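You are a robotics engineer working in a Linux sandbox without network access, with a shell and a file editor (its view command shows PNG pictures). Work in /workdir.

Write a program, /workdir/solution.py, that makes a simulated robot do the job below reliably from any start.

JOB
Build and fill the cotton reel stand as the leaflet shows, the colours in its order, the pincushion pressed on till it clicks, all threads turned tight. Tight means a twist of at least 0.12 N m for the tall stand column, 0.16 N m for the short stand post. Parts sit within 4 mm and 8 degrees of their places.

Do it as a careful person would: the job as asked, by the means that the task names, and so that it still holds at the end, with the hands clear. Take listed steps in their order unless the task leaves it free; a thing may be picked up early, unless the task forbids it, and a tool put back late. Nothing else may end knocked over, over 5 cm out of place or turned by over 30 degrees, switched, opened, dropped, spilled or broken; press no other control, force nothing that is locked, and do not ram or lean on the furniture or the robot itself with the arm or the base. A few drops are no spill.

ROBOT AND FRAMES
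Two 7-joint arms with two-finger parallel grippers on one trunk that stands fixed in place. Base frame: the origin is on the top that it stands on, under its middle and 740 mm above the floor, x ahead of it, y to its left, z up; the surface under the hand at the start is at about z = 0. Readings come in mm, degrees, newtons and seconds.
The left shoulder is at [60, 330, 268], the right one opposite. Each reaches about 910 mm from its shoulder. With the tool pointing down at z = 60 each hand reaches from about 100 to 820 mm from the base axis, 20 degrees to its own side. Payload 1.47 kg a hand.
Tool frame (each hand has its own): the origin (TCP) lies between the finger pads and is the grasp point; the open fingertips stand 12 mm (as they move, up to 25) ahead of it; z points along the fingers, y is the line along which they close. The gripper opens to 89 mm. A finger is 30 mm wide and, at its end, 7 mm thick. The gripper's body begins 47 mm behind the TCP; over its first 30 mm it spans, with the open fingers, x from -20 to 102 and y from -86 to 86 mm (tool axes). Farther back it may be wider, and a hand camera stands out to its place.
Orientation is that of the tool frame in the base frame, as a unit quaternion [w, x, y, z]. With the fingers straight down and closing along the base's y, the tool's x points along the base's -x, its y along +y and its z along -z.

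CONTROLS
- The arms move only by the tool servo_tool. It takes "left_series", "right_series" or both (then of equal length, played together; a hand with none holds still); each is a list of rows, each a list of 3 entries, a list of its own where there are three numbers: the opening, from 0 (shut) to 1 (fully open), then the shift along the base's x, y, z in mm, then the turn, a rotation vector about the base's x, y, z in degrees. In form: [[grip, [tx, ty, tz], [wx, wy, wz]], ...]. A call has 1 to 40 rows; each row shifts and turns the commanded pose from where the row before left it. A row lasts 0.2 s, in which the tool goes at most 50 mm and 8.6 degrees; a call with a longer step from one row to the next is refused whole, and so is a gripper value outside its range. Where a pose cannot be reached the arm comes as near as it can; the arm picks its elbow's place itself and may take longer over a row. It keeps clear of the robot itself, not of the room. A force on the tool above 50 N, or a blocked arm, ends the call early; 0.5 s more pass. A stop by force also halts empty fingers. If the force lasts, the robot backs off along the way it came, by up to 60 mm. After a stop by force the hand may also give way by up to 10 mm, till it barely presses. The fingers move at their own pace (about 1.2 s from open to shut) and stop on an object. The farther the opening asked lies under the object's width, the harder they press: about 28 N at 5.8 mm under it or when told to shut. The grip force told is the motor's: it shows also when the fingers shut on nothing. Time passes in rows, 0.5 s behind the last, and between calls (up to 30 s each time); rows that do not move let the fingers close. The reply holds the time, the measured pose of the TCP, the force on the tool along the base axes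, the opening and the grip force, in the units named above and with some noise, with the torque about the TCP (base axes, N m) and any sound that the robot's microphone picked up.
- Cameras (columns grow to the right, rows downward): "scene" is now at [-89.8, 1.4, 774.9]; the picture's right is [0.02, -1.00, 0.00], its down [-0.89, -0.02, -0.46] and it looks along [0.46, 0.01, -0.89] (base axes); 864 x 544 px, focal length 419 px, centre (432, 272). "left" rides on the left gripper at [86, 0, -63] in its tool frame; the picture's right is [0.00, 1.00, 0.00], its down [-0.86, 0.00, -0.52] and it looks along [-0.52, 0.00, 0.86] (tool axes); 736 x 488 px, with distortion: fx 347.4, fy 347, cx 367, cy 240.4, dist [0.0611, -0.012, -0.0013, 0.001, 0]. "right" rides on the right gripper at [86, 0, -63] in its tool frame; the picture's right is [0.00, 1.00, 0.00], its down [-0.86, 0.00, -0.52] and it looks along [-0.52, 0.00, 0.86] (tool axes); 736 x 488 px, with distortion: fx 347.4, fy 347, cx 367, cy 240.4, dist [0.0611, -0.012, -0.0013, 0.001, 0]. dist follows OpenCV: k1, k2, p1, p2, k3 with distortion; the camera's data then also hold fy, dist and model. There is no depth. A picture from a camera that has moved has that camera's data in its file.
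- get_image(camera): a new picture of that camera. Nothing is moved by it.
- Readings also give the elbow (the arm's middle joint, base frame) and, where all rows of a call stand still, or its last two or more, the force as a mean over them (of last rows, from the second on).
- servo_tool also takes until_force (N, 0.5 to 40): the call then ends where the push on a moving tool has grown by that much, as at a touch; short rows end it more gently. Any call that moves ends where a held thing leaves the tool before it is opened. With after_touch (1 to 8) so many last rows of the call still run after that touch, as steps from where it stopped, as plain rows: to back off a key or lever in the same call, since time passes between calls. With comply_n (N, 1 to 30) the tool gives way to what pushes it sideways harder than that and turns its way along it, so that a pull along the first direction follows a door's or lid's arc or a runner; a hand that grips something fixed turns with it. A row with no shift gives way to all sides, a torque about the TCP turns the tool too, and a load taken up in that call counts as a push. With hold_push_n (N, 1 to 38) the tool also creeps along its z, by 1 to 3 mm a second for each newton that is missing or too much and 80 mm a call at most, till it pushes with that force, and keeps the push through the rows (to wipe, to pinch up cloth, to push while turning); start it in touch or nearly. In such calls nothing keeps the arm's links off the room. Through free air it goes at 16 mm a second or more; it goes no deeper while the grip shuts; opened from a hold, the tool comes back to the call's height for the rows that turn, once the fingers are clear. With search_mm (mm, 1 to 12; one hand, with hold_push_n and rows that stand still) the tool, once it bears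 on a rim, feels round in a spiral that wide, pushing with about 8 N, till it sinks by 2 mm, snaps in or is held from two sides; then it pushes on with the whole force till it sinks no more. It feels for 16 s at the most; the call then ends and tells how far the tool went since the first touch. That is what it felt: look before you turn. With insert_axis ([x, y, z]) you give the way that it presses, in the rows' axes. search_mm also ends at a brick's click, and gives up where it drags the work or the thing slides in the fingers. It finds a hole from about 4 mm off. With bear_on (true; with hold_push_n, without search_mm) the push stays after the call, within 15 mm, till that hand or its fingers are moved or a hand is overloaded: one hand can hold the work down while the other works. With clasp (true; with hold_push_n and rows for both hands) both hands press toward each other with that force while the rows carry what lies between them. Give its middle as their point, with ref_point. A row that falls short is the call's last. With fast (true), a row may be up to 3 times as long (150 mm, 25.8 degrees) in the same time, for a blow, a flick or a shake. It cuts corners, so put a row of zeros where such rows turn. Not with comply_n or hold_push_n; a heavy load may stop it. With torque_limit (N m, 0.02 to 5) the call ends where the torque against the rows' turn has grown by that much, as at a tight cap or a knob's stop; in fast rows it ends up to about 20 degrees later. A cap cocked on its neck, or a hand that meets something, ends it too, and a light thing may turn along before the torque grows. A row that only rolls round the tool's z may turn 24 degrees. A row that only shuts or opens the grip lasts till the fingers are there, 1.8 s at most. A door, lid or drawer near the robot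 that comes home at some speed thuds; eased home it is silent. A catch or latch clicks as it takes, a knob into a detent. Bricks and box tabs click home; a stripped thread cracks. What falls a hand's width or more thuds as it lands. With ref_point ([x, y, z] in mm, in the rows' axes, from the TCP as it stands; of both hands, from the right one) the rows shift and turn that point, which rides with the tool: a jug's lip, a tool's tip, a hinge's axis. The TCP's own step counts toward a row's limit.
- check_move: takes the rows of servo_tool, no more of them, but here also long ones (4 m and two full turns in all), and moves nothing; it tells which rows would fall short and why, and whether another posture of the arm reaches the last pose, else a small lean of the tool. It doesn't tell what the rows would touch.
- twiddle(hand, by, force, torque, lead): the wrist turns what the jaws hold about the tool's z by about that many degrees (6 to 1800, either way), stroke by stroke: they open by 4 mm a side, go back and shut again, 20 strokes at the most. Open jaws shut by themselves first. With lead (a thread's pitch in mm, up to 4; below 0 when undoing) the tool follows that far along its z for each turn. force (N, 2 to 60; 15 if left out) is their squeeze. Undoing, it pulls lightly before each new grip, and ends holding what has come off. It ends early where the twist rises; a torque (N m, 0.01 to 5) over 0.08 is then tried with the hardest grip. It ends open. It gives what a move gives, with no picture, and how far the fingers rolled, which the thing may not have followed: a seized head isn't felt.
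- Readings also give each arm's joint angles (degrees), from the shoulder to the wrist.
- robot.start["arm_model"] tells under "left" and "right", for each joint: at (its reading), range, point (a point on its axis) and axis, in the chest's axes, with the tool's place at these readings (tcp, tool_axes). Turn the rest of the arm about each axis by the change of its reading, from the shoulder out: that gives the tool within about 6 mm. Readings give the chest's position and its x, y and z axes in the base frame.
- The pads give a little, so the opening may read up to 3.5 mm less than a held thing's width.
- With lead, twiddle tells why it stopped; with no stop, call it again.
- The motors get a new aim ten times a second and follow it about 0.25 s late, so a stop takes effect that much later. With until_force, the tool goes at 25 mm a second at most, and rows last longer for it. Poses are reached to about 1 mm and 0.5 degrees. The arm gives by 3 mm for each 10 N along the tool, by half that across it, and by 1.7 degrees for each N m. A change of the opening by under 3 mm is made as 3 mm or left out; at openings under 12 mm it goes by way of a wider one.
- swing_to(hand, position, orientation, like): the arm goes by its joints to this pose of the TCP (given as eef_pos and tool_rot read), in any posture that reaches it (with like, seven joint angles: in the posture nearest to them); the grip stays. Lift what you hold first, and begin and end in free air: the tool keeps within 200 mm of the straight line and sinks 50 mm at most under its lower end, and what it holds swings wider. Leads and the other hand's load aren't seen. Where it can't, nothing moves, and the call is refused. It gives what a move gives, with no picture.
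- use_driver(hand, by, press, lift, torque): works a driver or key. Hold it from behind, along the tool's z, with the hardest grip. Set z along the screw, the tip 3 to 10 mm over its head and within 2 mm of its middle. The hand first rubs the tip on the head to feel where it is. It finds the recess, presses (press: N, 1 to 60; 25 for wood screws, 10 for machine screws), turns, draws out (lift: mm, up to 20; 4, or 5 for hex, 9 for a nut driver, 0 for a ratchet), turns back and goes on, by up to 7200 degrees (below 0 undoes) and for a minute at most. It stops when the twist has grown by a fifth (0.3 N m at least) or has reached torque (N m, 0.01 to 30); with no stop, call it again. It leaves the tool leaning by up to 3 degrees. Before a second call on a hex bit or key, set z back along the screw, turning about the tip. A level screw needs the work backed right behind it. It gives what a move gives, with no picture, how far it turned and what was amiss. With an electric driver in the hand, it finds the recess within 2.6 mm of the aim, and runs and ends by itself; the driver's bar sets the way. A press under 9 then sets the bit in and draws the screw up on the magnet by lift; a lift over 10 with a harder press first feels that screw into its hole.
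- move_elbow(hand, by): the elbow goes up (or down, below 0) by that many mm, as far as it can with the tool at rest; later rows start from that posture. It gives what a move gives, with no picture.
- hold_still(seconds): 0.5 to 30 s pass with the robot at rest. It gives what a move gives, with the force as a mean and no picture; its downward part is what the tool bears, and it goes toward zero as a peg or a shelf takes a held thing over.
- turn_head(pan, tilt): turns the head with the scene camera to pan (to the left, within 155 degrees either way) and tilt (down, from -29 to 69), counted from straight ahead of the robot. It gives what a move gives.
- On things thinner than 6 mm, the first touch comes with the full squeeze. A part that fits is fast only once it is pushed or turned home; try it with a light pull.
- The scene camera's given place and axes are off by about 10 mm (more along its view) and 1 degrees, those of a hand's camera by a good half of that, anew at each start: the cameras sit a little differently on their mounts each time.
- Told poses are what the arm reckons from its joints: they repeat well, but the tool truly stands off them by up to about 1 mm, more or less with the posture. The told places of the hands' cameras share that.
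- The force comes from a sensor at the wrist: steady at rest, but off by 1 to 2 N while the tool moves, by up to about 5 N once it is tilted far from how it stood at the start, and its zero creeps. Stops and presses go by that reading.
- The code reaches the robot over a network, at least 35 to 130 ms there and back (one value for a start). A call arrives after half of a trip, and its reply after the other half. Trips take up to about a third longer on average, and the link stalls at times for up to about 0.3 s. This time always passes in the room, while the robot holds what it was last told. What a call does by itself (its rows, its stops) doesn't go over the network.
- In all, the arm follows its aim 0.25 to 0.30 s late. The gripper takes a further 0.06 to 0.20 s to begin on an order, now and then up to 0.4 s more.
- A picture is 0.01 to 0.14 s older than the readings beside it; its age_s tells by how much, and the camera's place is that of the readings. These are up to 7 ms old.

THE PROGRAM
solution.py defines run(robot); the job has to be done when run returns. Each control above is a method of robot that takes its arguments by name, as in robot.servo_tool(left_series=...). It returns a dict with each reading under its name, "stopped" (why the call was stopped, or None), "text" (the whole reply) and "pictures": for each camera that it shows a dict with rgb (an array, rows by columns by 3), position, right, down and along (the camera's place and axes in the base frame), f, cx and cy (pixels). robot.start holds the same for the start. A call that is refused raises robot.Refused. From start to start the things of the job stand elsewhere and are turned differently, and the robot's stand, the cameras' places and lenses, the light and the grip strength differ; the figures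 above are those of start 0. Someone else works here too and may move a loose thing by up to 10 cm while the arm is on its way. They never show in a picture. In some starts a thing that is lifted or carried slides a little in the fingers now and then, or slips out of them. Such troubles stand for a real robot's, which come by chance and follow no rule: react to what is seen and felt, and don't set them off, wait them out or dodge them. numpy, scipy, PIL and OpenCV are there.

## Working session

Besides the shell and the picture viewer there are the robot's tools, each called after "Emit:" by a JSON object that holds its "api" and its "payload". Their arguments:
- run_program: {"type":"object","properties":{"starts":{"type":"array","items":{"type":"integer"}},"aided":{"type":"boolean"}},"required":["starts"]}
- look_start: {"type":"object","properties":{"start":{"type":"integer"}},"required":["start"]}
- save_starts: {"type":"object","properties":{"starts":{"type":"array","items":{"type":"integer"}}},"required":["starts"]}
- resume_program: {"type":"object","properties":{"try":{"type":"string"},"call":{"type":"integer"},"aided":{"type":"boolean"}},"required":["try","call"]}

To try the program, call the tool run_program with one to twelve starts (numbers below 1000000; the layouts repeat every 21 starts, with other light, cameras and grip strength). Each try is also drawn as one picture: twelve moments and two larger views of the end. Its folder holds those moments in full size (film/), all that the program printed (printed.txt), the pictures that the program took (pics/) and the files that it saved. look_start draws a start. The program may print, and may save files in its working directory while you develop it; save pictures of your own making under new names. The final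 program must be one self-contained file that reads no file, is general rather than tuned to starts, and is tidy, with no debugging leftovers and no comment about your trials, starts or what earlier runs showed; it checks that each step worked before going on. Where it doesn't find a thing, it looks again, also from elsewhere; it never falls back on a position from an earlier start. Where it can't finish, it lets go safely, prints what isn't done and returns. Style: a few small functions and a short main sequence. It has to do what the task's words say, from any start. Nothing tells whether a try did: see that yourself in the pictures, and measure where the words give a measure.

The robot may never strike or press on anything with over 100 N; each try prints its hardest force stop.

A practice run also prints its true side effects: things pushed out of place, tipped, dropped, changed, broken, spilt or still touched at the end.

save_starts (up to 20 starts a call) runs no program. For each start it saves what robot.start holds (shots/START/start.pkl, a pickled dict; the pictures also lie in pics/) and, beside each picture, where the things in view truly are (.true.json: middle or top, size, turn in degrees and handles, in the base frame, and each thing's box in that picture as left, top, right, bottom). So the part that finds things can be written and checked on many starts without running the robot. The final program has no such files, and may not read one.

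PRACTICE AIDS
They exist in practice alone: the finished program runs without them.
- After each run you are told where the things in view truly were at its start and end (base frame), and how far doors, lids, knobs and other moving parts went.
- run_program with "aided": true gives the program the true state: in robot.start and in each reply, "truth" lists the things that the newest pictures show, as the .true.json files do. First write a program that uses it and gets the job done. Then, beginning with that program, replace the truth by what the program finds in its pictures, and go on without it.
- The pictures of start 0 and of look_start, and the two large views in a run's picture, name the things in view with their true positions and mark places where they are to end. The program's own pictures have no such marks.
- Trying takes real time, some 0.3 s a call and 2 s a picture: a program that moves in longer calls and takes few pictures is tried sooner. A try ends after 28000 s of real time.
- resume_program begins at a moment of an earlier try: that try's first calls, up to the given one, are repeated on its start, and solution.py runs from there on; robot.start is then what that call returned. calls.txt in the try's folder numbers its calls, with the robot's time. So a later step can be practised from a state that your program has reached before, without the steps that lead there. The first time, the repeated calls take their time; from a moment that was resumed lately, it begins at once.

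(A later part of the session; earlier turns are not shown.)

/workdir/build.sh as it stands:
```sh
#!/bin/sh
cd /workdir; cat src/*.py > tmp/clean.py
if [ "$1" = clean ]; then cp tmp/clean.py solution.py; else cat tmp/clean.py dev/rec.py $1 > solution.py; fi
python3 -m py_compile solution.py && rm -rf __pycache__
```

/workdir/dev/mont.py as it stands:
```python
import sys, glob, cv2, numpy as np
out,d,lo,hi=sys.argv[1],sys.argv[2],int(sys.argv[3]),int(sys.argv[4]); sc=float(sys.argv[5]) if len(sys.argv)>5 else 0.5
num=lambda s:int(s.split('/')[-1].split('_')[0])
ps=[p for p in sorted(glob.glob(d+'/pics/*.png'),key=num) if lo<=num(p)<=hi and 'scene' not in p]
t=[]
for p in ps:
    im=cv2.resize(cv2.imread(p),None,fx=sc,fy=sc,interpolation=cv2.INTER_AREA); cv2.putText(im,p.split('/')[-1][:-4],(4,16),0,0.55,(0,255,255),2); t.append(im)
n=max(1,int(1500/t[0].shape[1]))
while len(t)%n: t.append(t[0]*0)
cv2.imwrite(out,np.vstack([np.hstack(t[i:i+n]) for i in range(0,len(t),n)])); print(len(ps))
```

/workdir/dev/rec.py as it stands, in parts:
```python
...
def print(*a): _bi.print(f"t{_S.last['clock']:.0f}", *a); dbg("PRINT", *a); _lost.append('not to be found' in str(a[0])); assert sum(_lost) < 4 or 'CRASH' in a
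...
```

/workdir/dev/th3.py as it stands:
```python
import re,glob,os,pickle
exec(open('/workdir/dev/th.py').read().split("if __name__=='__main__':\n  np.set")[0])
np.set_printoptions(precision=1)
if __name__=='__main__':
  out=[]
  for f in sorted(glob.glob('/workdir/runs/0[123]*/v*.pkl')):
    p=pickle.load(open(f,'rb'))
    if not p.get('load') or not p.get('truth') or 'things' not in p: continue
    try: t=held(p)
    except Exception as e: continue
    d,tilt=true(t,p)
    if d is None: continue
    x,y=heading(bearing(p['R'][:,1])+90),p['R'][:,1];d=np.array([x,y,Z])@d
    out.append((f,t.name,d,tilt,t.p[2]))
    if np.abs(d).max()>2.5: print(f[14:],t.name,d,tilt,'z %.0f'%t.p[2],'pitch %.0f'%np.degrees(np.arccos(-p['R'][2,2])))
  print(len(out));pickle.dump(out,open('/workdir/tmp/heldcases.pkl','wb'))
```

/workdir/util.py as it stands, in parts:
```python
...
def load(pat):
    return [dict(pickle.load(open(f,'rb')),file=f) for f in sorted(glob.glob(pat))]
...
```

View /workdir/tmp/m.png

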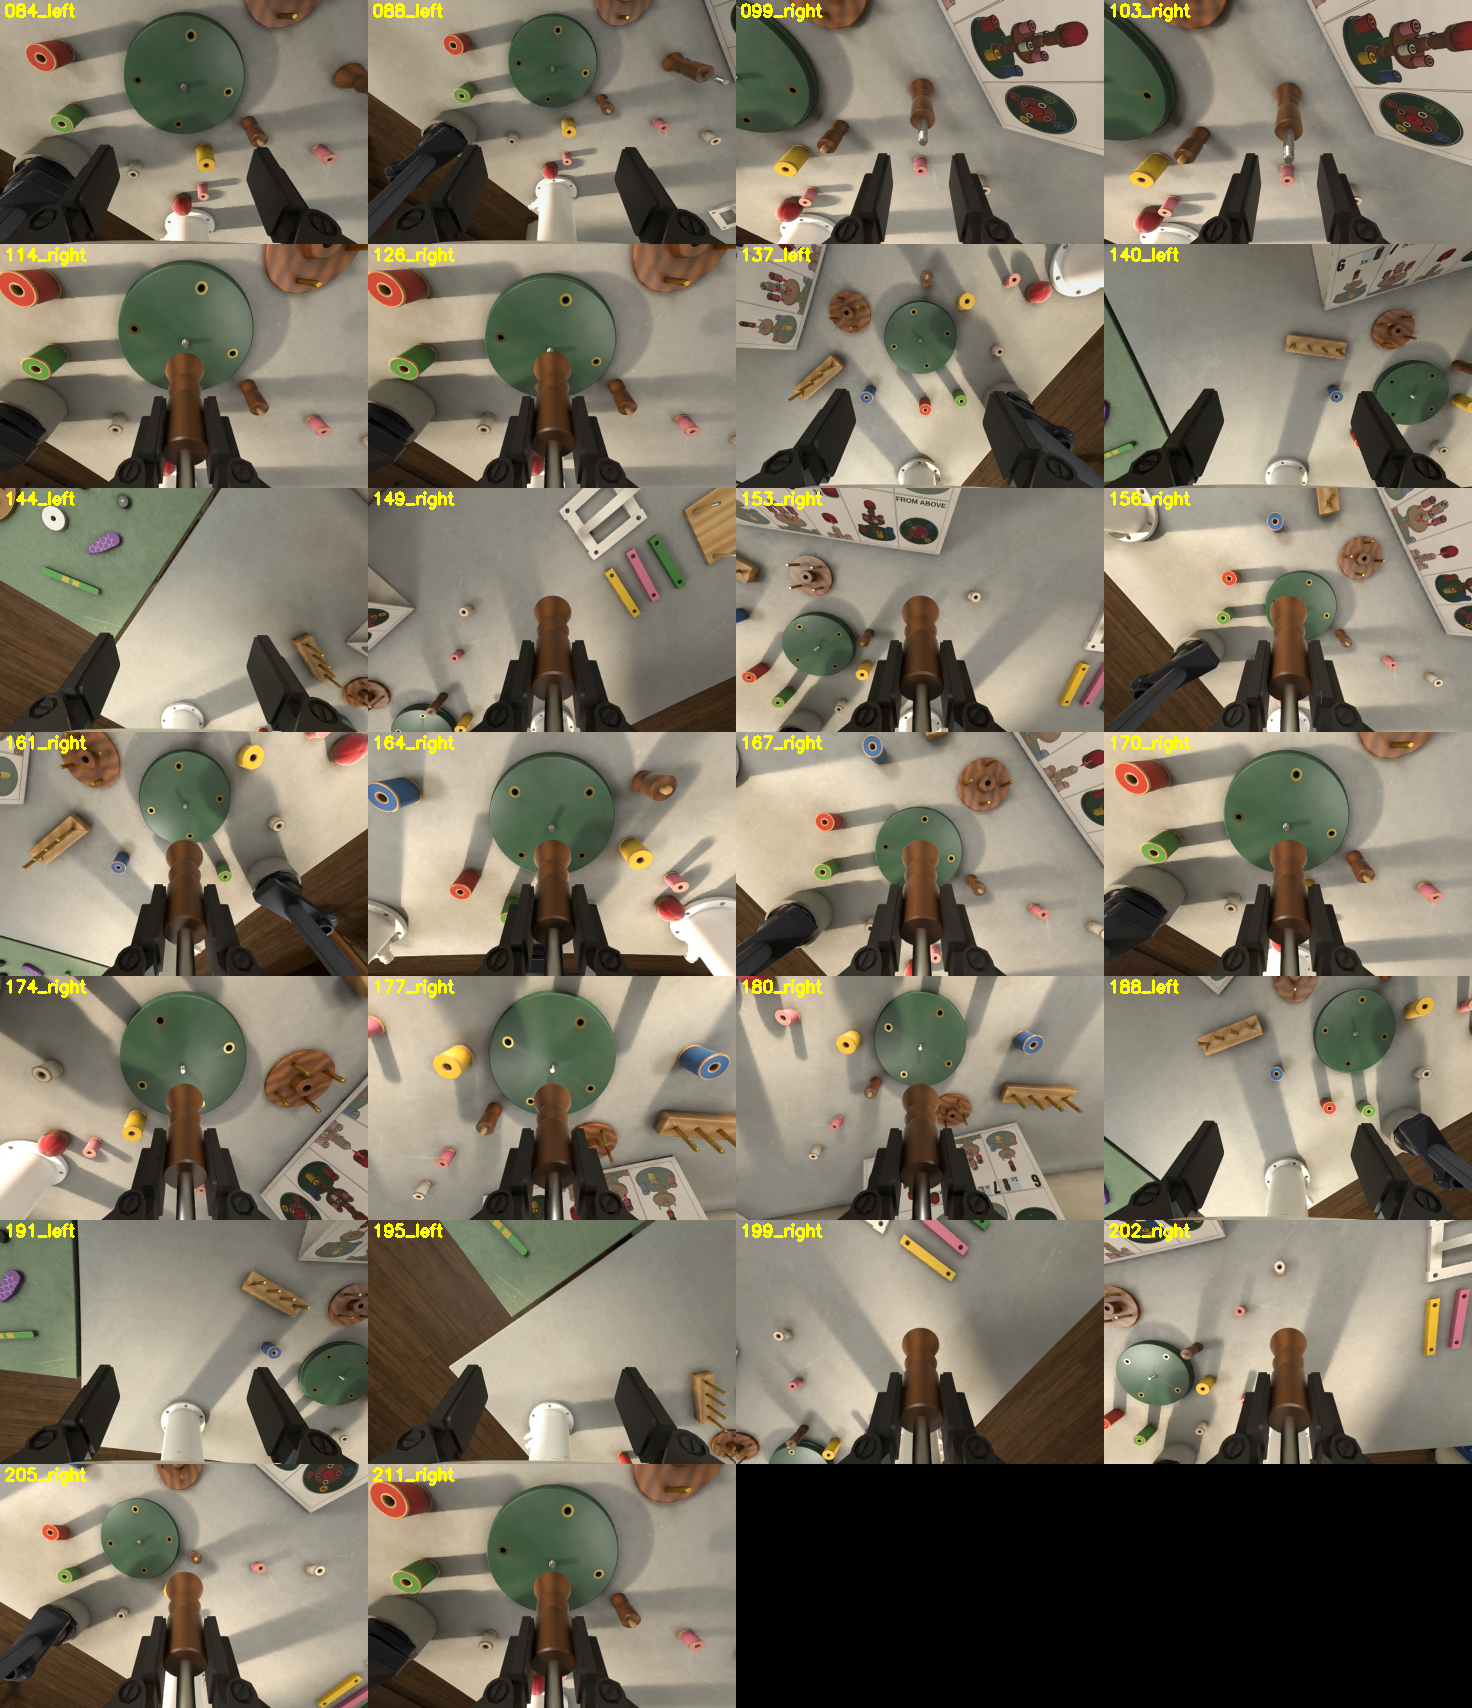

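```bash
cd /workdir && cat dev/rec.py; cat dev/lg.sh; cat dev/sub.py; cat dev/tsurv2.py; cat dev/tsearch.py; ls dev; sed -n 95,130p runs/055_start104/calls.txt | tr '\n' ';'
```

```text
# ---------------------------------------------------------------- dev recorder
import pickle as _pk, builtins as _bi, time as _time, sys as _sys
np.set_printoptions(suppress=True, linewidth=220, precision=1)
_log = open("log.txt", "w", buffering=1)
def dbg(*a): _bi.print(*a, file=_log)
def print(*a): _bi.print(f"t{_S.last['clock']:.0f}", *a); dbg("PRINT", *a); _lost.append('not to be found' in str(a[0])); assert sum(_lost) < 4 or 'CRASH' in a
_S = None; _lost = []
_tf = open('truths.pkl', 'wb')
_KIND = {FOOT: 'iron stand', COLUMN: 'tall', PIN: 'brass', PLATE: 'upper', POST: 'short', CUSHION: 'pincush', LARGE_REEL: 'large', SMALL_REEL: 'small', BLOCK: 'pin block'}
def _true(t):
    c = t.world(t.shape.height / 2 * Z); T = [u for u in _S.truth or [] if u['name'].startswith(_KIND.get(t.shape, '?'))]
    if not T: return ''
    u = min(T, key=lambda u: np.linalg.norm(u['centre'] - c))
    return f"true-est {np.array(u['centre']) - c} tilt {u['tilt']}" + (f" dyaw {wrap(u['yaw'] - bearing(t.R[:, 0]), 90):.1f}" if t.shape.period else f" ddir {wrap(u['yaw'] - bearing(t.R[:, 2]), 90):.0f}" if t.lying else '')
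class _Rec:
    def __init__(s, robot):
        s._r = robot; s.start = robot.start; s.Refused = robot.Refused; s.n = 0; s.last = dict(robot.start); s.truth = robot.start.get('truth'); s.job = None; s.h = 'left'
    def __getattr__(s, name):
        f = getattr(s._r, name)
        def call(**k):
            try: r = f(**k)
            except s.Refused as e:
                dbg('   REFUSED', name, np.array(k.get('position', [])), str(e)[:200]); raise
            s.n += 1; s.truth = r.get('truth') or s.truth
            if r.get('truth'): _pk.dump((s.n, name, r.get('clock'), r['truth']), _tf); _tf.flush()
            if name == 'get_image':
                h = k['camera']; pic = dict(r['pictures'][h])
                pic.update(p=np.array(s.last[h + '_eef_pos']), R=rotation_of(s.last[h + '_tool_rot']), w=s.last[h + '_grip_width'], hand=h, truth=s.truth); del pic['rgb']
                if s.job:
                    pic['mount'] = [a.mount for a in s.job.arms if a.hand == h][0]
                    pic['things'] = [(t.name, t.p, t.R) for t in s.job.others()]; pic['load'] = [a.load.name for a in s.job.arms if a.load]
                pic['png'] = cv2.imencode('.jpg', r['pictures'][h]['rgb'], [1, 97, cv2.IMWRITE_JPEG_SAMPLING_FACTOR, cv2.IMWRITE_JPEG_SAMPLING_FACTOR_444])[1].tobytes()
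                _pk.dump(pic, open(f'v{s.n:04d}_{h[0]}.pkl', 'wb')); dbg(f'   #{s.n} image {h}')
            elif name == 'check_move':
                if 'every row is in reach' not in r['text']: dbg(f'   #{s.n} check', r['text'][:260].replace('\n', ' '))
            else:
                s.last = r; h = s.h = k.get('hand') or ('left' if 'left_series' in k else 'right' if 'right_series' in k else s.h)
                x = {a: b for a, b in k.items() if not a.endswith('series') and a not in ('hand', 'orientation', 'like', 'position')}
                load = [a.load for a in s.job.arms if a.load] if s.job else []
                if name != 'hold_still' or r.get('heard') or r['stopped']:
                    dbg(f"   #{s.n} t{r['clock']:.0f} {name[:5]} {h[0]}", np.array(r[h + '_eef_pos']), 'f', np.array(r[h + '_ft_force']), 'tz %.2f' % r[h + '_torque'][2], 'w', r[h + '_grip_width'],
                        *x.values(), (r['stopped'] or '').split(';')[0].replace('the force on the tool changed by as much as was asked', 'touch'), r.get('heard') or '', r.get('fingers rolled', ''), np.round(r[h + '_joint angles']).astype(int) if name == 'swing_to' else '')
            return r
        return call
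_fit, _detect, _depth = fit, detect, [0]
def fit(thing, views, others, shifts, turns=(), *a, **k):
    m = _fit(thing, views, others, shifts, turns, *a, **k)
    if not _depth[0]: dbg(f'   fit {thing.name} {len(shifts)}+{len(turns)} d', m.thing.p - thing.p, turn_between(thing.R, m.thing.R), f'e{m.edge:.2f} c{m.colour:.2f}', _true(m.thing))
    return m
def detect(thing, *a, **k):
    _depth[0] += 1; m = _detect(thing, *a, **k); _depth[0] -= 1
    dbg(f'   detect {thing.name}', m.thing.p, f'e{m.edge:.2f} c{m.colour:.2f}', _true(m.thing)); return m
_detect_fallen = detect_fallen
def detect_fallen(thing, *a, **k):
    _depth[0] += 1; m = _detect_fallen(thing, *a, **k); _depth[0] -= 1
    dbg(f'   fallen {thing.name}', m.thing.middle, 'tilt %.0f dir %.0f' % (m.thing.tilt, bearing(m.thing.R[:, 2])), f'e{m.edge:.2f} c{m.colour:.2f}', _true(m.thing)); return m
_fit_held = fit_held
def fit_held(part, view, *a):
    _depth[0] += 1; m = _fit_held(part, view, *a); _depth[0] -= 1
    d = m.thing.p - part.p
    dbg(f'   held {part.name}', d, turn_between(part.R, m.thing.R), f'e{m.edge:.2f}', _true(m.thing), 'SLID' if abs(d[2]) > .01 else ''); return m
def _trace(name):
    f = getattr(Job, name)
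    def g(self, *a, **k):
        _S.job = self
        dbg(f"{name.upper()} t{_S.last['clock']:.0f}", *[getattr(getattr(x, 'part', x), 'name', getattr(x, 'hand', '')) for x in a[:2]])
        if name == 'hover': dbg('   grip', a[1].arm.hand, 'cost %.1f' % a[1].cost, a[1].facing, a[1].pitch, 'tilt %.0f dir %.0f' % (a[0].tilt, bearing(a[0].R[:, 2])), a[0].middle)
        return f(self, *a, **k)
    setattr(Job, name, g)
for _n in ('survey', 'search', 'fetch', 'aim', 'insert', 'screw', 'press', 'seen_in_place', 'put_down', 'hover'): _trace(_n)
_run = run
def run(robot):
    global _S
    t = _time.time(); dbg('wall start', _time.strftime('%H:%M:%S')); _S = _Rec(robot)
    try: (globals().get('experiment') or _run)(_S)
    except Exception as e:
        import traceback; dbg(traceback.format_exc()); print('CRASH', repr(e)[:150], traceback.extract_tb(e.__traceback__)[-1].lineno)
    finally: dbg('wall', _time.time() - t, 'cpu', _time.process_time())
#!/bin/bash
# lg.sh RUNDIR [from-pattern] : condensed log
grep -v " swing \| image " /workdir/runs/$1/log.txt | awk -v p="${2:-SURVEY}" '$0~p{f=1} f' | grep -v "servo . .* w 88.9 *$" | grep -v "servo . \[.* \(2[34][0-9]\|3[0-9][0-9]\)\.[0-9 ]\] f" | cut -c1-170
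A,B,C,D,J=['/workdir/src/'+n for n in ('a_shapes.py','b_vision.py','c_motion.py','d_plan.py','e_job.py')]
def sub(f,a,b):
    s=open(f).read(); assert s.count(a)==1,(f,a,s.count(a)); open(f,'w').write(s.replace(a,b))
"""replay the detection part of recorded surveys with the current vision code"""
import re,multiprocessing as mp
exec(open('/workdir/dev/tg.py').read().split("if __name__=='__main__':\n    d,n,name")[0])
def one(d):
    L=open(d+'/log.txt').read().split('\n');end=[i for i,l in enumerate(L) if l.startswith('FETCH')][0]
    ims=[f'{d}/v{int(m[1]):04d}_{m[2]}.pkl' for l in L[:end] if (m:=re.match(r'   #(\d+) image (\w)',l))]
    after=sorted(glob.glob(d+'/v*.pkl'))[len(ims):]
    ps=[loadv(f)[0] for f in ims];ref=pickle.load(open(after[0],'rb'))
    mounts={h:next((pickle.load(open(f,'rb'))['mount'] for f in after if f[-5]==h[0]),None) for h in('left','right')}
    for p in ps:
        if mounts[p['hand']] is not None: p['mount']=mounts[p['hand']]
    V=[view(p) for p in ps if mounts[p['hand']] is not None]
    R=types.SimpleNamespace(start=pickle.load(open('/workdir/shots/0/start.pkl','rb')));job=Job(R)
    old={n:(P,Rm) for n,P,Rm in ref['things']}
    f=detect(job.foot,V[:6],job.fixtures,((60,-450),(480,450)));msg=[]
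    if apart(f.thing.p,old['foot'][0])>12: msg.append('FOOT')
    job.foot.move(*old['foot']);job.found.append(job.foot);worst=9
    for t in sorted([job.block]+[s.part for s in job.steps if s.part.shape is not PIN],key=lambda t:-t.shape.span*t.shape.height):
        m=detect(t,V,job.others(t),job.table());worst=min(worst,m.worth)
        e=min(apart(m.thing.p,P) for n,(P,_) in old.items() if n[:11]==t.name[:11])
        if not m.good or e>3: msg.append(f'{t.name} err {e:.0f} e{m.edge:.2f} c{m.colour:.2f}')
        if m.good: job.accept(t,m.thing)
    return f"{d[14:]} worst {worst:.2f} {msg or ''}"
if __name__=='__main__':
    with mp.Pool(2) as P: print(' | '.join(P.map(one,sorted(glob.glob('/workdir/runs/04[247]_*')),1)))
"""replay every recorded search for a fallen part with the current vision code"""
import re,multiprocessing as mp
exec(open('/workdir/dev/tg.py').read().split("if __name__=='__main__':\n    d,n,name")[0])
cases=[]
for d in sorted(glob.glob('/workdir/runs/0[2-5]*')):
    try: L=open(d+'/log.txt').read().split('\n')
    except OSError: continue
    ims=[];on=False
    for l in L:
        if l.startswith('SEARCH'): on=True;ims=[];first=True
        m=re.match(r'   #(\d+) image (\w)',l)
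        if m and on: ims.append(f'{d}/v{int(m[1]):04d}_{m[2]}.pkl')
        m=re.match(r'   fallen (.*?) \[(.*?)\] tilt (\d+).* e(\S+) c(\S+)',l)
        if m and on and ims: cases.append((d[14:],m[1],ims,first,np.array(m[2].split(),float),float(m[4]),float(m[5])));ims=[];first=False
def one(c):
    d,name,ims,first,old,e,col=c
    try: ps=[loadv(f)[0] for f in ims]
    except Exception: return None
    if 'things' not in ps[0]: return None
    V=[view(p) for p in ps];job=mkjob(ps[0]);t=thing(name,STILL,np.eye(3));O=job.others(t)
    m=find(t,V,O,job.table() if len(ims)<=6 else around(old,50))
    T=[u for p in ps for u in p['truth'] or [] if u['name'].startswith(KIND[t.shape]) and min(np.linalg.norm(o.middle-u['centre']) for o in O if o.grasp)>6]
    err=lambda q:min([np.linalg.norm(q-u['centre']) for u in T]+[999])
    return f"{d} {name[:13]:13} n{len(ims)} old err {err(old):.0f} e{e} c{col} | new err {err(m.thing.middle):.0f} tilt {m.thing.tilt:.0f} e{m.edge:.2f} c{m.colour:.2f}",err(old),err(m.thing.middle),m
if __name__=='__main__':
    sel=[c for c in cases if sys.argv[1] in c[1]];print(len(sel))
    with mp.Pool(2) as P: out=[r for r in P.map(one,sel,1) if r]
    for s,a,b,m in out:
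        if a>3 or b>3 or m.worth<.2: print(s)
    print('old ok',sum(r[1]<=3 for r in out),'new ok',sum(r[2]<=3 for r in out),'of',len(out))
cal0.py
cal1.py
cal2.py
data.py
e1.py
e10.py
e11.py
e12.py
e13.py
e14.py
e15.py
e16.py
e17.py
e18.py
e19.py
e2.py
e3.py
e4.py
e5.py
e6.py
e7.py
e8.py
e9.py
endpics.py
hough.py
lay.py
leaf.py
lg.sh
m0.py
mc.py
mc2.py
mkresume.py
mont.py
motion0.py
pinstat.py
prof.py
rec.py
sub.py
sumlog.py
t.py
tcache.py
tf.py
tf2.py
tg.py
tg2.py
th.py
th2.py
th3.py
th4.py
to.py
tp.py
tq.py
track.py
trank.py
tsearch.py
tsurv.py
tsurv2.py
tv.py
tz.py
x_reach.py
x_survey.py
95 167.4 s get_image;96 168.7 s servo_tool;97 170.0 s servo_tool;98 171.7 s servo_tool;99 188.9 s servo_tool;100 190.7 s servo_tool;101 191.8 s swing_to;102 191.9 s check_move;103 193.3 s servo_tool;104 194.5 s hold_still;105 194.6 s get_image;106 200.1 s servo_tool;107 202.1 s swing_to;108 204.1 s swing_to;109 206.8 s swing_to;110 209.7 s swing_to;111 211.6 s swing_to;112 214.2 s swing_to;113 215.4 s hold_still;114 215.5 s get_image;115 218.1 s swing_to;116 219.2 s hold_still;117 219.3 s get_image;118 221.8 s swing_to;119 223.0 s hold_still;120 223.1 s get_image;121 225.7 s swing_to;122 227.4 s swing_to;123 230.7 s swing_to;124 231.8 s hold_still;125 232.0 s get_image;126 233.7 s swing_to;127 234.8 s hold_still;128 234.9 s get_image;129 236.9 s swing_to;130 238.0 s hold_still;
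```

```bash
cd /workdir && python3 -c "
import cv2,numpy as np
a=cv2.imread('runs/055_start104/pics/114_right.png');b=cv2.imread('runs/055_start104/pics/126_right.png')
cv2.imwrite('tmp/m.png',np.hstack([a,b]))"; cat runs/055_start104/pics/114_right.json runs/055_start104/pics/126_right.json; ls runs | tail -30 | tr '\n' ' '; nproc; free -g | head -2; df -h /workdir | tail -1
```

```text
{"position": [322.0, 55.2, 224.3], "right": [0.8661, -0.5, -0.0029], "down": [-0.4266, -0.7419, 0.5172], "along": [-0.2607, -0.4467, -0.8559], "f": 347.4, "cx": 367.0, "cy": 240.4, "fy": 347.0, "dist": [0.0611, -0.012, -0.0013, 0.001, 0], "model": "radial", "age_s": 0.021}{"position": [322.5, 54.2, 224.2], "right": [0.8643, -0.503, -0.0049], "down": [-0.4283, -0.741, 0.5173], "along": [-0.2637, -0.4449, -0.8559], "f": 347.4, "cx": 367.0, "cy": 240.4, "fy": 347.0, "dist": [0.0611, -0.012, -0.0013, 0.001, 0], "model": "radial", "age_s": 0.023}047_start79 047_start80 047_start81 047_start82 047_start84 048_start58 049_start58 050_start58 051_start56 052_start56 053_start100 053_start85 053_start86 053_start87 053_start88 053_start89 053_start90 053_start91 054_start83 054_start92 054_start93 054_start94 054_start95 054_start96 055_start101 055_start102 055_start104 055_start97 055_start98 055_start99 2
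               total        used        free      shared  buff/cache   available
Mem:               3           0           3           0           0           3
/dev/vda        252G  8.2G   73G  11% /
```

View /workdir/tmp/m.png

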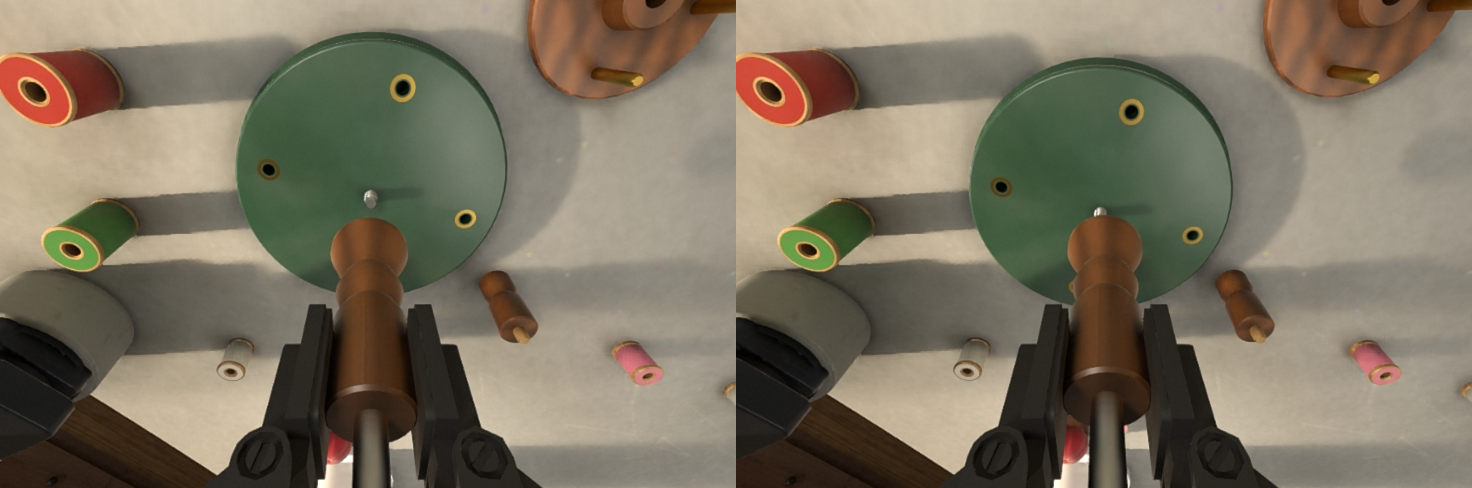

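```bash
cd /workdir && cat > dev/e20.py <<'E'

_persist = persist
def persist(robot, action, *arguments, tries=3): return _persist(robot, action, *arguments, tries=tries)
E
./build.sh dev/e20.py; cat dev/tg.py
```

```text
"""offline planner for a lying part: tg.py RUNDIR CALL name x y z(middle) tilt dir"""
import types
exec(open('/workdir/dev/th3.py').read().split("if __name__=='__main__':\n  out")[0])
for n in 'c_motion','d_plan','e_job': exec(open(f'/workdir/src/{n}.py').read())
def mkjob(p):
    R=types.SimpleNamespace(start=pickle.load(open('/workdir/shots/0/start.pkl','rb')))
    job=Job(R);job.found=[t for t in (thing(*u) for u in p['things']) if t and t.name[:3] not in('arm','hea')]
    job.foot=[t for t in job.found if t.name=='foot'][0];job.block.riders.clear()
    job.far=max([475]+[t.p[0]+t.shape.radius+20 for t in job.found if t.tilt<1]);return job
if __name__=='__main__':
    d,n,name=sys.argv[1:4];x,y,z,tilt,dr=map(float,sys.argv[4:9])
    f=[f for f in sorted(glob.glob(f'/workdir/runs/{d}/v*.pkl')) if int(f[-10:-6])<=int(n)][-1]
    job=mkjob(pickle.load(open(f,'rb')));R=attitude(dr,tilt);t=thing(name,STILL,R);t=t.at(np.array([x,y,z])-t.middle)
    job.found=[o for o in job.found if np.linalg.norm(o.middle-t.middle)>6]
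    goal=t.at(job.foot.world(RINGS[0]-14*Z),job.foot.R);t0=time.time()
    for G in job.grips(t,goal),job.grips(t): print([(g.arm.hand[0],g.pitch,int(bearing(g.part.R[:,2])),round(g.cost)) for g in G],time.time()-t0)
    if len(sys.argv)>9:
        O=job.others(t);print([(o.name[:9],o.middle.round()) for o in O if apart(o.p,t.p)<150],job.far)
        for arm,(end,pitch,fs,c) in product(job.arms,ways_to_grip(t)):
            p,R=grip_pose(end,180,pitch);co=p+hand_corners(t.width+14).reshape(-1,3)@R.T
            near=min(O,key=lambda o:clearance(p,R,t.width+14,[o]))
            print(arm.hand[0],pitch,int(bearing(end.R[:,2])),np.round(arm.posture(p,R)),np.round(arm.posture(p*[1,1,0]+300*Z,upright(R))),'clear %.0f'%clearance(p,R,t.width+14,O),near.name,'far %.0f'%(job.far+.4*co[:,2]-co[:,0]).min(),'z %.1f'%co[:,2].min(),'self %.1f'%clearance(p,R,t.width+14,[end]),awkwardness(arm,p,R,end,t.width+14,O,job.far))
```

Emit:
{"api": "run_program", "payload": {"starts": [104,97], "aided": true}}

```text
start 104: the program ran to its end; ended at 1614 s after 736 calls; force stops 0; side effects: none; picture: runs/056_start104/film.png
truly, at the start (base frame, mm): iron stand foot middle [278.0, -20.0, 16.0], turned -90.0 degrees; brass reel pin middle [454.0, 231.0, 37.0], turned 70.0 degrees; brass reel pin middle [443.0, 199.0, 37.0], turned 70.0 degrees; brass reel pin middle [431.0, 167.0, 37.0], turned 70.0 degrees; brass reel pin middle [420.0, 135.0, 37.0], turned 70.0 degrees; large cotton reel middle [311.0, 155.0, 21.0], turned 38.0 degrees; large cotton reel middle [109.0, 46.0, 21.0], turned 67.0 degrees; upper tier plate middle [437.0, 2.0, 21.0], turned -83.0 degrees; small cotton reel middle [396.0, -270.0, 14.0], turned -21.0 degrees; small cotton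 reel middle [99.0, -98.0, 14.0], turned -130.0 degrees; small cotton reel middle [168.0, -231.0, 14.0], turned -48.0 degrees; small cotton reel middle [472.0, -370.0, 14.0], turned 122.0 degrees; tall stand column middle [464.0, -153.0, 61.0], turned -67.0 degrees; short stand post middle [322.0, -143.0, 31.0], turned -115.0 degrees; reel stand leaflet middle [625.0, -54.0, 133.0], turned -86.0 degrees; pin block middle [437.0, 183.0, 11.0], turned -110.0 degrees
truly, at the end (base frame, mm): iron stand foot middle [278.0, -20.0, 16.0], turned -90.0 degrees; brass reel pin middle [324.0, 26.0, 38.0], turned 15.0 degrees; large cotton reel middle [324.0, -64.0, 41.0], turned 59.0 degrees; large cotton reel middle [323.0, 26.0, 41.0], turned 83.0 degrees; large cotton reel middle [233.0, 26.0, 41.0], turned 117.0 degrees; upper tier plate middle [278.0, -19.0, 126.0], turned -88.0 degrees; small cotton reel middle [99.0, -98.0, 14.0], turned -130.0 degrees; small cotton reel middle [168.0, -231.0, 14.0], turned -48.0 degrees; tall stand column middle [278.0, -20.0, 81.0], turned -67.0 degrees
t1128 the small white reel 2 is not to be found
t1382 the small white reel 2 is not to be found
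t1580 the small white reel 2 is not to be found
t1614 not done: small white reel 2, small pink reel 1, small pink reel 2, pincushion

start 97: the program ran to its end; ended at 1057 s after 608 calls; force stops 0; side effects: none; picture: runs/056_start97/film.png
truly, at the start (base frame, mm): iron stand foot middle [280.0, -31.0, 16.0], turned -94.0 degrees; brass reel pin middle [346.0, 276.0, 37.0], turned 93.0 degrees; brass reel pin middle [348.0, 242.0, 37.0], turned 93.0 degrees; brass reel pin middle [350.0, 208.0, 37.0], turned 93.0 degrees; brass reel pin middle [352.0, 174.0, 37.0], turned 93.0 degrees; large cotton reel middle [271.0, 317.0, 21.0], turned 53.0 degrees; large cotton reel middle [128.0, 188.0, 21.0], turned -94.0 degrees; large cotton reel middle [109.0, -31.0, 21.0], turned -64.0 degrees; large cotton reel middle [228.0, 154.0, 21.0], turned -71.0 degrees; upper tier plate middle [447.0, -5.0, 21.0], turned 66.0 degrees; small cotton reel middle [168.0, 137.0, 14.0], turned 31.0 degrees; small cotton reel middle [413.0, -369.0, 14.0], turned -72.0 degrees; small cotton reel middle [378.0, -251.0, 14.0], turned 165.0 degrees; short stand post middle [289.0, -299.0, 31.0], turned -36.0 degrees; pincushion middle [287.0, -225.0, 18.0], turned -103.0 degrees; pin block middle [349.0, 225.0, 11.0], turned -87.0 degrees
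truly, at the end (base frame, mm): iron stand foot middle [280.0, -31.0, 16.0], turned -94.0 degrees; brass reel pin middle [328.0, 11.0, 38.0], turned 56.0 degrees; brass reel pin middle [232.0, -73.0, 38.0], turned 71.0 degrees; brass reel pin middle [322.0, -79.0, 38.0], turned 87.0 degrees; large cotton reel middle [323.0, -80.0, 41.0], turned -11.0 degrees; large cotton reel middle [327.0, 11.0, 41.0], turned -38.0 degrees; large cotton reel middle [239.0, 16.0, 41.0], turned -157.0 degrees; large cotton reel middle [232.0, -73.0, 41.0], turned -135.0 degrees; upper tier plate middle [280.0, -31.0, 126.0], turned 88.0 degrees; small cotton reel middle [257.0, -6.0, 127.0], turned 69.0 degrees; small cotton reel middle [304.0, -7.0, 127.0], turned 12.0 degrees; small cotton reel middle [302.0, -54.0, 127.0], turned -105.0 degrees; small cotton reel middle [256.0, -53.0, 127.0], turned -4.0 degrees; tall stand column middle [280.0, -31.0, 81.0], turned 85.0 degrees; short stand post middle [280.0, -31.0, 162.0], turned -34.0 degrees; pincushion middle [323.0, -244.0, 18.0], turned 132.0 degrees
t1025 the pincushion does not click
t1037 the pincushion does not click
t1050 the pincushion does not click
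t1057 not done: pincushion
```

```bash
cd /workdir && dev/lg.sh 056_start97 "FETCH.*pincushion" | head -70
```

```text
FETCH t982 pincushion pincushion
HOVER t987 pincushion pincushion
   grip right cost 1.1 30 0 tilt 0 dir 0 [ 288.1 -223.9   18.5]
   #565 t989 servo r [ 288.2 -223.8  122.9] f [ 1.8  0.2 -0.9] tz -0.03 w 56.4    
   fit pincushion 2+0 d [-0.7 -0.7  0. ] [0. 0. 0.] e0.44 c0.68 true-est [-0.5 -0.3 -0.5] tilt 0
   #568 t991 servo r [ 288.2 -224.2   69. ] f [ 2.1  0.1 -0.9] tz -0.03 w 56.4    
   fit pincushion 2+0 d [ 0.5 -0.3  0. ] [0. 0. 0.] e0.48 c0.68 true-est [-0.9 -0.1 -0.5] tilt 0
   #571 t994 servo r [ 287.9 -224.8   35.9] f [ 2.   0.2 -0.3] tz -0.02 w 56.4 5    
   #572 t996 servo r [ 288.4 -224.8   28.3] f [ 2.2  0.  -0.9] tz -0.03 w 56.4 5    
   #573 t997 servo r [ 288.3 -224.8   28.4] f [ 2.   0.1 -0.6] tz -0.03 w 42.0    
   #574 t999 servo r [ 287.5 -225.1   58.6] f [ 2.4  0.1 -1.1] tz -0.04 w 42.0    
AIM t999 right pincushion
   #575 t1001 servo r [ 287.6 -225.3  299.7] f [ 2.2 -0.1 -0.8] tz -0.04 w 42.0    
   #578 t1003 servo r [280.  -31.4 280.1] f [ 2.3  0.3 -0.8] tz -0.03 w 41.6    
   held pincushion [ 1.   1.7 -0. ] [0. 0. 0.] e0.10  
   fit foot 2+1 d [0.  0.3 0. ] [ 0.   0.  -0.2] e0.51 c0.55 true-est [ 0.2 -0.   6. ] tilt 0 dyaw -0.7
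   fit short stand post 2+0 d [ 0.1 -0.5  0. ] [0. 0. 0.] e0.51 c0.28 true-est [-0.1  0.4  0. ] tilt 0
INSERT t1004 right pincushion
   #582 t1008 servo r [279.8 -32.8 225.2] f [ 2.2  0.  -0.6] tz -0.03 w 41.6    
   #583 t1010 servo r [279.3 -32.8 212.1] f [1.9 0.  0.4] tz -0.03 w 41.6 7 stopped in row 9 (right hand): touch   
   fit foot 2+1 d [ 0.6 -0.4  0. ] [0.  0.  0.1] e0.50 c0.43 true-est [-0.3  0.3  6. ] tilt 0 dyaw -0.8
   #586 t1013 servo r [279.3 -32.7 212. ] f [ 2.3  0.3 -0.6] tz -0.03 w 51.6    
PRESS t1013 right pincushion
   #587 t1014 servo r [279.7 -31.6 213. ] f [ 2.1  0.5 -0.8] tz -0.03 w 51.6    
   #588 t1015 servo r [280.1 -31.4 212.7] f [ 1.4  1.1 -0.7] tz -0.02 w 8.0    
   #589 t1018 servo r [280.8 -30.3 208.1] f [ 2.3  1.8 -0.9] tz -0.03 w 8.0 26 stopped in row 11 (right hand): touch   
   #590 t1021 servo r [280.8 -30.4 208.1] f [ 3.2  3.6 -0.9] tz -0.02 w 8.0 32 stopped in row 11 (right hand): touch   
   #591 t1024 servo r [280.8 -30.2 208.1] f [ 3.   1.9 -0.3] tz 0.00 w 8.0 38 stopped in row 11 (right hand): touch   
   #592 t1025 servo r [280.1 -31.5 208.4] f [ 2.3  0.1 -0.8] tz -0.02 w 50.8    
PRINT the pincushion does not click
PRESS t1025 right pincushion
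   #593 t1026 servo r [280.9 -32.1 212.5] f [ 1.9  0.2 -1. ] tz -0.03 w 50.8    
   #594 t1027 servo r [280.2 -31.4 212.1] f [ 0.   1.9 -1. ] tz -0.02 w 8.0    
   #595 t1030 servo r [281.1 -30.4 208.3] f [ 2.2  2.8 -1. ] tz -0.03 w 8.0 26 stopped in row 11 (right hand): touch   
   #596 t1033 servo r [281.3 -30.3 208.2] f [ 1.4  2.4 -1.3] tz -0.03 w 8.0 32 stopped in row 11 (right hand): touch   
   #597 t1036 servo r [281.3 -30.3 208.2] f [ 1.7  2.3 -1. ] tz -0.03 w 8.0 38 stopped in row 11 (right hand): touch   
   #598 t1037 servo r [281. -32. 208.] f [ 2.3  0.4 -1. ] tz -0.03 w 50.8    
PRINT the pincushion does not click
PRESS t1037 right pincushion
   #599 t1038 servo r [281.3 -31.6 212.8] f [ 1.9  0.1 -1. ] tz -0.03 w 50.8    
   #600 t1040 servo r [280.6 -31.1 212.5] f [-0.3  1.4 -1. ] tz -0.02 w 8.0    
   #601 t1043 servo r [281.1 -30.  208.3] f [ 2.1  2.3 -0.6] tz -0.02 w 8.0 26 stopped in row 11 (right hand): touch   
   #602 t1045 servo r [281.1 -29.9 208.2] f [ 2.1  2.  -0.4] tz -0.01 w 8.0 32 stopped in row 11 (right hand): touch   
   #603 t1048 servo r [281.1 -29.9 208.3] f [ 1.9  2.4 -0.9] tz -0.02 w 8.0 38 stopped in row 11 (right hand): touch   
   #604 t1050 servo r [280.6 -31.8 207.9] f [ 2.1  0.2 -0.7] tz -0.02 w 51.2    
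PRINT the pincushion does not click
   #605 t1051 servo r [280.4 -31.9 299.8] f [ 1.8  0.5 -1.3] tz -0.01 w 51.2    
PRINT not done: pincushion
wall 1084.620763540268 cpu 80.296336011
```

```bash
cd /workdir && dev/lg.sh 056_start104 | grep -v "servo" | head -32; dev/lg.sh 056_start104 "AIM.*column" | head -16; dev/lg.sh 056_start104 "FETCH.*white reel 2" | grep -v servo | head -24
```

```text
SURVEY t0
   detect foot [276.3 -23.5   0. ] e0.38 c0.59 true-est [1.7 3.5 6. ] tilt 0 dyaw -0.1
   detect tall stand column [ 465.1 -153.9    0. ] e0.43 c0.61 true-est [-1.1  0.9  0. ] tilt 0
   detect upper tier plate [438.3   2.4   0. ] e0.49 c0.59 true-est [-1.3 -0.4  0. ] tilt 0 dyaw 0.2
   detect pin block [436.8 183.1  -0. ] e0.50 c0.82 
   detect pincushion [ 107.3 -238.8    0. ] e0.49 c0.65 
   detect short stand post [ 322.6 -142.7    0. ] e0.44 c0.44 true-est [-0.6 -0.3  0.5] tilt 0
   detect large yellow reel [ 228.8 -148.2    0. ] e0.53 c0.68 true-est [0.2 0.2 0. ] tilt 0
   detect large red reel [171.3 111.6   0. ] e0.62 c0.73 true-est [-0.3 -0.6  0. ] tilt 0
   detect large green reel [108.6  46.    0. ] e0.59 c0.67 true-est [ 0.4 -0.   0. ] tilt 0
   detect large blue reel [311.8 155.    0. ] e0.59 c0.76 true-est [-0.8  0.   0. ] tilt 0
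   detect small white reel 1 [ 471.6 -370.8    0. ] e0.47 c0.88 true-est [0.4 0.8 0. ] tilt 0
   detect small white reel 2 [523.7 143.4   0. ] e0.07 c0.37 true-est [-127.7 -413.4    0. ] tilt 0
   detect small pink reel 1 [ 395.8 -269.9    0. ] e0.41 c0.79 true-est [ 0.2 -0.1  0. ] tilt 0
   detect small pink reel 2 [ 167.5 -230.8    0. ] e0.49 c0.55 true-est [ 0.5 -0.2  0. ] tilt 0
FETCH t101 tall stand column tall stand column
HOVER t143 tall stand column tall stand column
   grip right cost 1.5 60 0 tilt 0 dir 0 [ 465.1 -153.9   61. ]
   fit tall stand column 2+0 d [-0.1 -0.1  0. ] [0. 0. 0.] e0.47 c0.53 true-est [-1.  1.  0.] tilt 0
   fit tall stand column 2+0 d [0.1 0.1 0. ] [0. 0. 0.] e0.48 c0.56 true-est [-1.   0.9  0. ] tilt 0
AIM t157 right tall stand column
   held tall stand column [-0.6 -0.1 -0. ] [0. 0. 0.] e0.49 true-est [-0.2  0.3  0.1] tilt 0 
   fit foot 2+1 d [ 1.3 -0.6  0. ] [0.  0.  0.2] e0.66 c0.52 true-est [-0.6  0.3  6. ] tilt 0 dyaw -0.1
INSERT t163 right tall stand column
   fit foot 2+1 d [0.4 0.3 0. ] [0.  0.  0.1] e0.67 c0.47 true-est [-1. -0.  6.] tilt 0 dyaw -0.2
SCREW t170 right tall stand column
   #102 t235 twidd r [279.1 -19.5 101.4] f [0.7 0.6 0.1] tz 0.00 w 38.5 1800 20 0.28 1.25   1060.0 
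   #103 t282 twidd r [278.8 -20.  100.8] f [0.6 0.4 0.5] tz 0.01 w 38.5 1800 20 0.28 1.25 the twist at the wrist rose to the torque asked for  381.0 
SEEN_IN_PLACE t289 right tall stand column
   fit foot 2+1 d [-0.3  0.5  0. ] [ 0.   0.  -0.1] e0.62 c0.52 true-est [-0.7 -0.5  6. ] tilt 0 dyaw -0.1
   fit tall stand column 2+0 d [0.  0.3 0. ] [0. 0. 0.] e0.50 c0.35 true-est [-0.7 -0.8  0. ] tilt 0
FETCH t292 brass pin 1 brass pin 1
AIM t157 right tall stand column
   #89 t158 servo r [ 464.9 -155.   299.9] f [ 0.5  0.2 -0.5] tz 0.00 w 25.5    
   #92 t162 servo r [277.7 -20.6 161.2] f [ 0.2  0.2 -0.2] tz 0.00 w 25.5    
   held tall stand column [-0.6 -0.1 -0. ] [0. 0. 0.] e0.49 true-est [-0.2  0.3  0.1] tilt 0 
   fit foot 2+1 d [ 1.3 -0.6  0. ] [0.  0.  0.2] e0.66 c0.52 true-est [-0.6  0.3  6. ] tilt 0 dyaw -0.1
INSERT t163 right tall stand column
   #95 t164 servo r [279.9 -20.6 125. ] f [ 0.4  0.1 -0.6] tz -0.01 w 25.5    
   #96 t165 servo r [277.9 -19.6 114.8] f [ 0.4  0.  -0.5] tz 0.00 w 25.5    
   #97 t168 servo r [279.  -19.6 104.6] f [0.3 0.1 0.4] tz -0.02 w 25.5 7 stopped in row 8 (right hand): touch   
   fit foot 2+1 d [0.4 0.3 0. ] [0.  0.  0.1] e0.67 c0.47 true-est [-1. -0.  6.] tilt 0 dyaw -0.2
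   #100 t170 servo r [279.  -19.6 104.5] f [ 0.2 -0.1  0.1] tz 0.01 w 34.3    
SCREW t170 right tall stand column
   #101 t171 servo r [279.2 -19.6 104.6] f [ 0.3  0.1 -0.2] tz 0.00 w 34.3    
   #102 t235 twidd r [279.1 -19.5 101.4] f [0.7 0.6 0.1] tz 0.00 w 38.5 1800 20 0.28 1.25   1060.0 
   #103 t282 twidd r [278.8 -20.  100.8] f [0.6 0.4 0.5] tz 0.01 w 38.5 1800 20 0.28 1.25 the twist at the wrist rose to the torque asked for  381.0 
   #104 t283 servo r [278.8 -20.  100.8] f [0.7 0.6 0.5] tz 0.01 w 25.5    
FETCH t908 small white reel 2 small white reel 2
SEARCH t908 small white reel 2
   detect small white reel 2 [522.  142.8   0. ] e0.11 c0.48 true-est [-221.  -136.8  113. ] tilt 0
   fallen small white reel 2 [ 116.3 -425.4   11.5] tilt 90 dir 62 e0.14 c0.74 true-est [ 51.7 194.4   2.5] tilt 0 ddir -20
   detect small white reel 2 [ -26.6 -388.2    0. ] e0.19 c0.40 true-est [194.6 157.2   0. ] tilt 0
   fallen small white reel 2 [522.3 137.5  11.5] tilt 90 dir -169 e0.16 c0.53 true-est [-221.3 -131.5  115.5] tilt 0 ddir -24
   detect small white reel 2 [  -3.5 -350.1    0. ] e0.01 c0.07 true-est [171.5 119.1   0. ] tilt 0
   fallen small white reel 2 [ -83.3 -440.    11.5] tilt 90 dir 178 e0.12 c0.08 true-est [251.3 209.    2.5] tilt 0 ddir 44
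   detect small white reel 2 [ 149.9 -297.     0. ] e0.09 c0.52 true-est [18.1 66.   0. ] tilt 0
   fallen small white reel 2 [ 288.8 -361.6   11.5] tilt 90 dir 64 e0.01 c0.26 true-est [107.2  91.6   2.5] tilt 0 ddir 5
PRINT the small white reel 2 is not to be found
FETCH t1128 small white reel 2 small white reel 2
SEARCH t1128 small white reel 2
   detect small white reel 2 [ 549.2 -190.8    0. ] e0.11 c0.39 true-est [-153.2  -79.2    0. ] tilt 0
   fallen small white reel 2 [ 127.5 -430.2   11.5] tilt 90 dir 66 e0.17 c0.80 true-est [ 40.5 199.2   2.5] tilt 0 ddir -24
   detect small white reel 2 [ 114.3 -371.8    0. ] e0.03 c0.16 true-est [ 53.7 140.8   0. ] tilt 0
   fallen small white reel 2 [ 127.6 -429.3   11.5] tilt 90 dir 63 e0.04 c0.36 true-est [ 40.4 198.3   2.5] tilt 0 ddir -21
   detect small white reel 2 [ 550.7 -192.8    0. ] e0.11 c0.39 true-est [-154.7  -77.2    0. ] tilt 0
   fallen small white reel 2 [ 98.2 231.6  11.5] tilt 90 dir -122 e0.05 c0.00 true-est [ 202.8 -225.6  115.5] tilt 0 ddir 19
   detect small white reel 2 [ 556.  -253.4    0. ] e0.09 c0.45 true-est [-160.   -16.6    0. ] tilt 0
   fallen small white reel 2 [199.6 199.6  11.5] tilt 90 dir 62 e0.13 c0.50 true-est [ 101.4 -193.6  115.5] tilt 0 ddir 15
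PRINT the small white reel 2 is not to be found
FETCH t1382 small white reel 2 small white reel 2
SEARCH t1382 small white reel 2
```

```bash
cd /workdir && grep -A14 "#573 " runs/056_start97/log.txt | cut -c1-220; cat dev/th3.py | head -40; python3 - <<'E'
import pickle
f=open('/workdir/runs/056_start97/truths.pkl','rb')
while True:
    try: n,name,c,T=pickle.load(f)
    except EOFError: break
    if 570<=n<=586: print(n,name,c,[(u['centre'],u['tilt']) for u in T if u['name'].startswith('pinc')])
E
ls runs/056_start97/pics | grep png | tail -5; python3 dev/mont.py tmp/m.png runs/056_start97 600 700 0.66
```

```text
   #573 t997 servo r [ 288.3 -224.8   28.4] f [ 2.   0.1 -0.6] tz -0.03 w 42.0    
   #574 t999 servo r [ 287.5 -225.1   58.6] f [ 2.4  0.1 -1.1] tz -0.04 w 42.0    
AIM t999 right pincushion
   #575 t1001 servo r [ 287.6 -225.3  299.7] f [ 2.2 -0.1 -0.8] tz -0.04 w 42.0    
   #576 t1003 swing r [280.3 -30.3 299.4] f [ 2.7  0.2 -0.9] tz -0.03 w 42.0    [ 70 -22 -14 126  -5  75   2]
   #578 t1003 servo r [280.  -31.4 280.1] f [ 2.3  0.3 -0.8] tz -0.03 w 41.6    
   #580 image right
   held pincushion [ 1.   1.7 -0. ] [0. 0. 0.] e0.10  
   fit foot 2+1 d [0.  0.3 0. ] [ 0.   0.  -0.2] e0.51 c0.55 true-est [ 0.2 -0.   6. ] tilt 0 dyaw -0.7
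   fit short stand post 2+0 d [ 0.1 -0.5  0. ] [0. 0. 0.] e0.51 c0.28 true-est [-0.1  0.4  0. ] tilt 0
INSERT t1004 right pincushion
   #581 t1006 servo r [279.3 -32.8 234.6] f [ 2.6  0.  -0.9] tz -0.03 w 41.6    
   #582 t1008 servo r [279.8 -32.8 225.2] f [ 2.2  0.  -0.6] tz -0.03 w 41.6    
   #583 t1010 servo r [279.3 -32.8 212.1] f [1.9 0.  0.4] tz -0.03 w 41.6 7 stopped in row 9 (right hand): touch   
   #585 image right
import re,glob,os,pickle
exec(open('/workdir/dev/th.py').read().split("if __name__=='__main__':\n  np.set")[0])
np.set_printoptions(precision=1)
if __name__=='__main__':
  out=[]
  for f in sorted(glob.glob('/workdir/runs/0[123]*/v*.pkl')):
    p=pickle.load(open(f,'rb'))
    if not p.get('load') or not p.get('truth') or 'things' not in p: continue
    try: t=held(p)
    except Exception as e: continue
    d,tilt=true(t,p)
    if d is None: continue
    x,y=heading(bearing(p['R'][:,1])+90),p['R'][:,1];d=np.array([x,y,Z])@d
    out.append((f,t.name,d,tilt,t.p[2]))
    if np.abs(d).max()>2.5: print(f[14:],t.name,d,tilt,'z %.0f'%t.p[2],'pitch %.0f'%np.degrees(np.arccos(-p['R'][2,2])))
  print(len(out));pickle.dump(out,open('/workdir/tmp/heldcases.pkl','wb'))
570 get_image None [([287.0, -225.0, 18.0], 0)]
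571 servo_tool 994.4 [([287.0, -225.0, 18.0], 0)]
572 servo_tool 995.5 [([287.0, -225.0, 18.0], 0)]
573 servo_tool 997.4 [([287.0, -225.0, 18.0], 0)]
574 servo_tool 998.8 [([287.0, -226.0, 49.0], 0)]
575 servo_tool 1000.8 [([287.0, -226.0, 290.0], 0)]
576 swing_to 1002.6 [([280.0, -31.0, 293.0], 0)]
577 check_move None [([280.0, -31.0, 293.0], 0)]
578 servo_tool 1003.4 [([280.0, -32.0, 278.0], 0)]
579 hold_still 1004.5 [([280.0, -32.0, 279.0], 0)]
580 get_image None []
581 servo_tool 1006.3 []
582 servo_tool 1007.5 []
583 servo_tool 1010.2 []
584 hold_still 1011.2 []
585 get_image None []
586 servo_tool 1012.8 []
605_right.png
611_right.png
614_right.png
624_right.png
629_right.png
6
```

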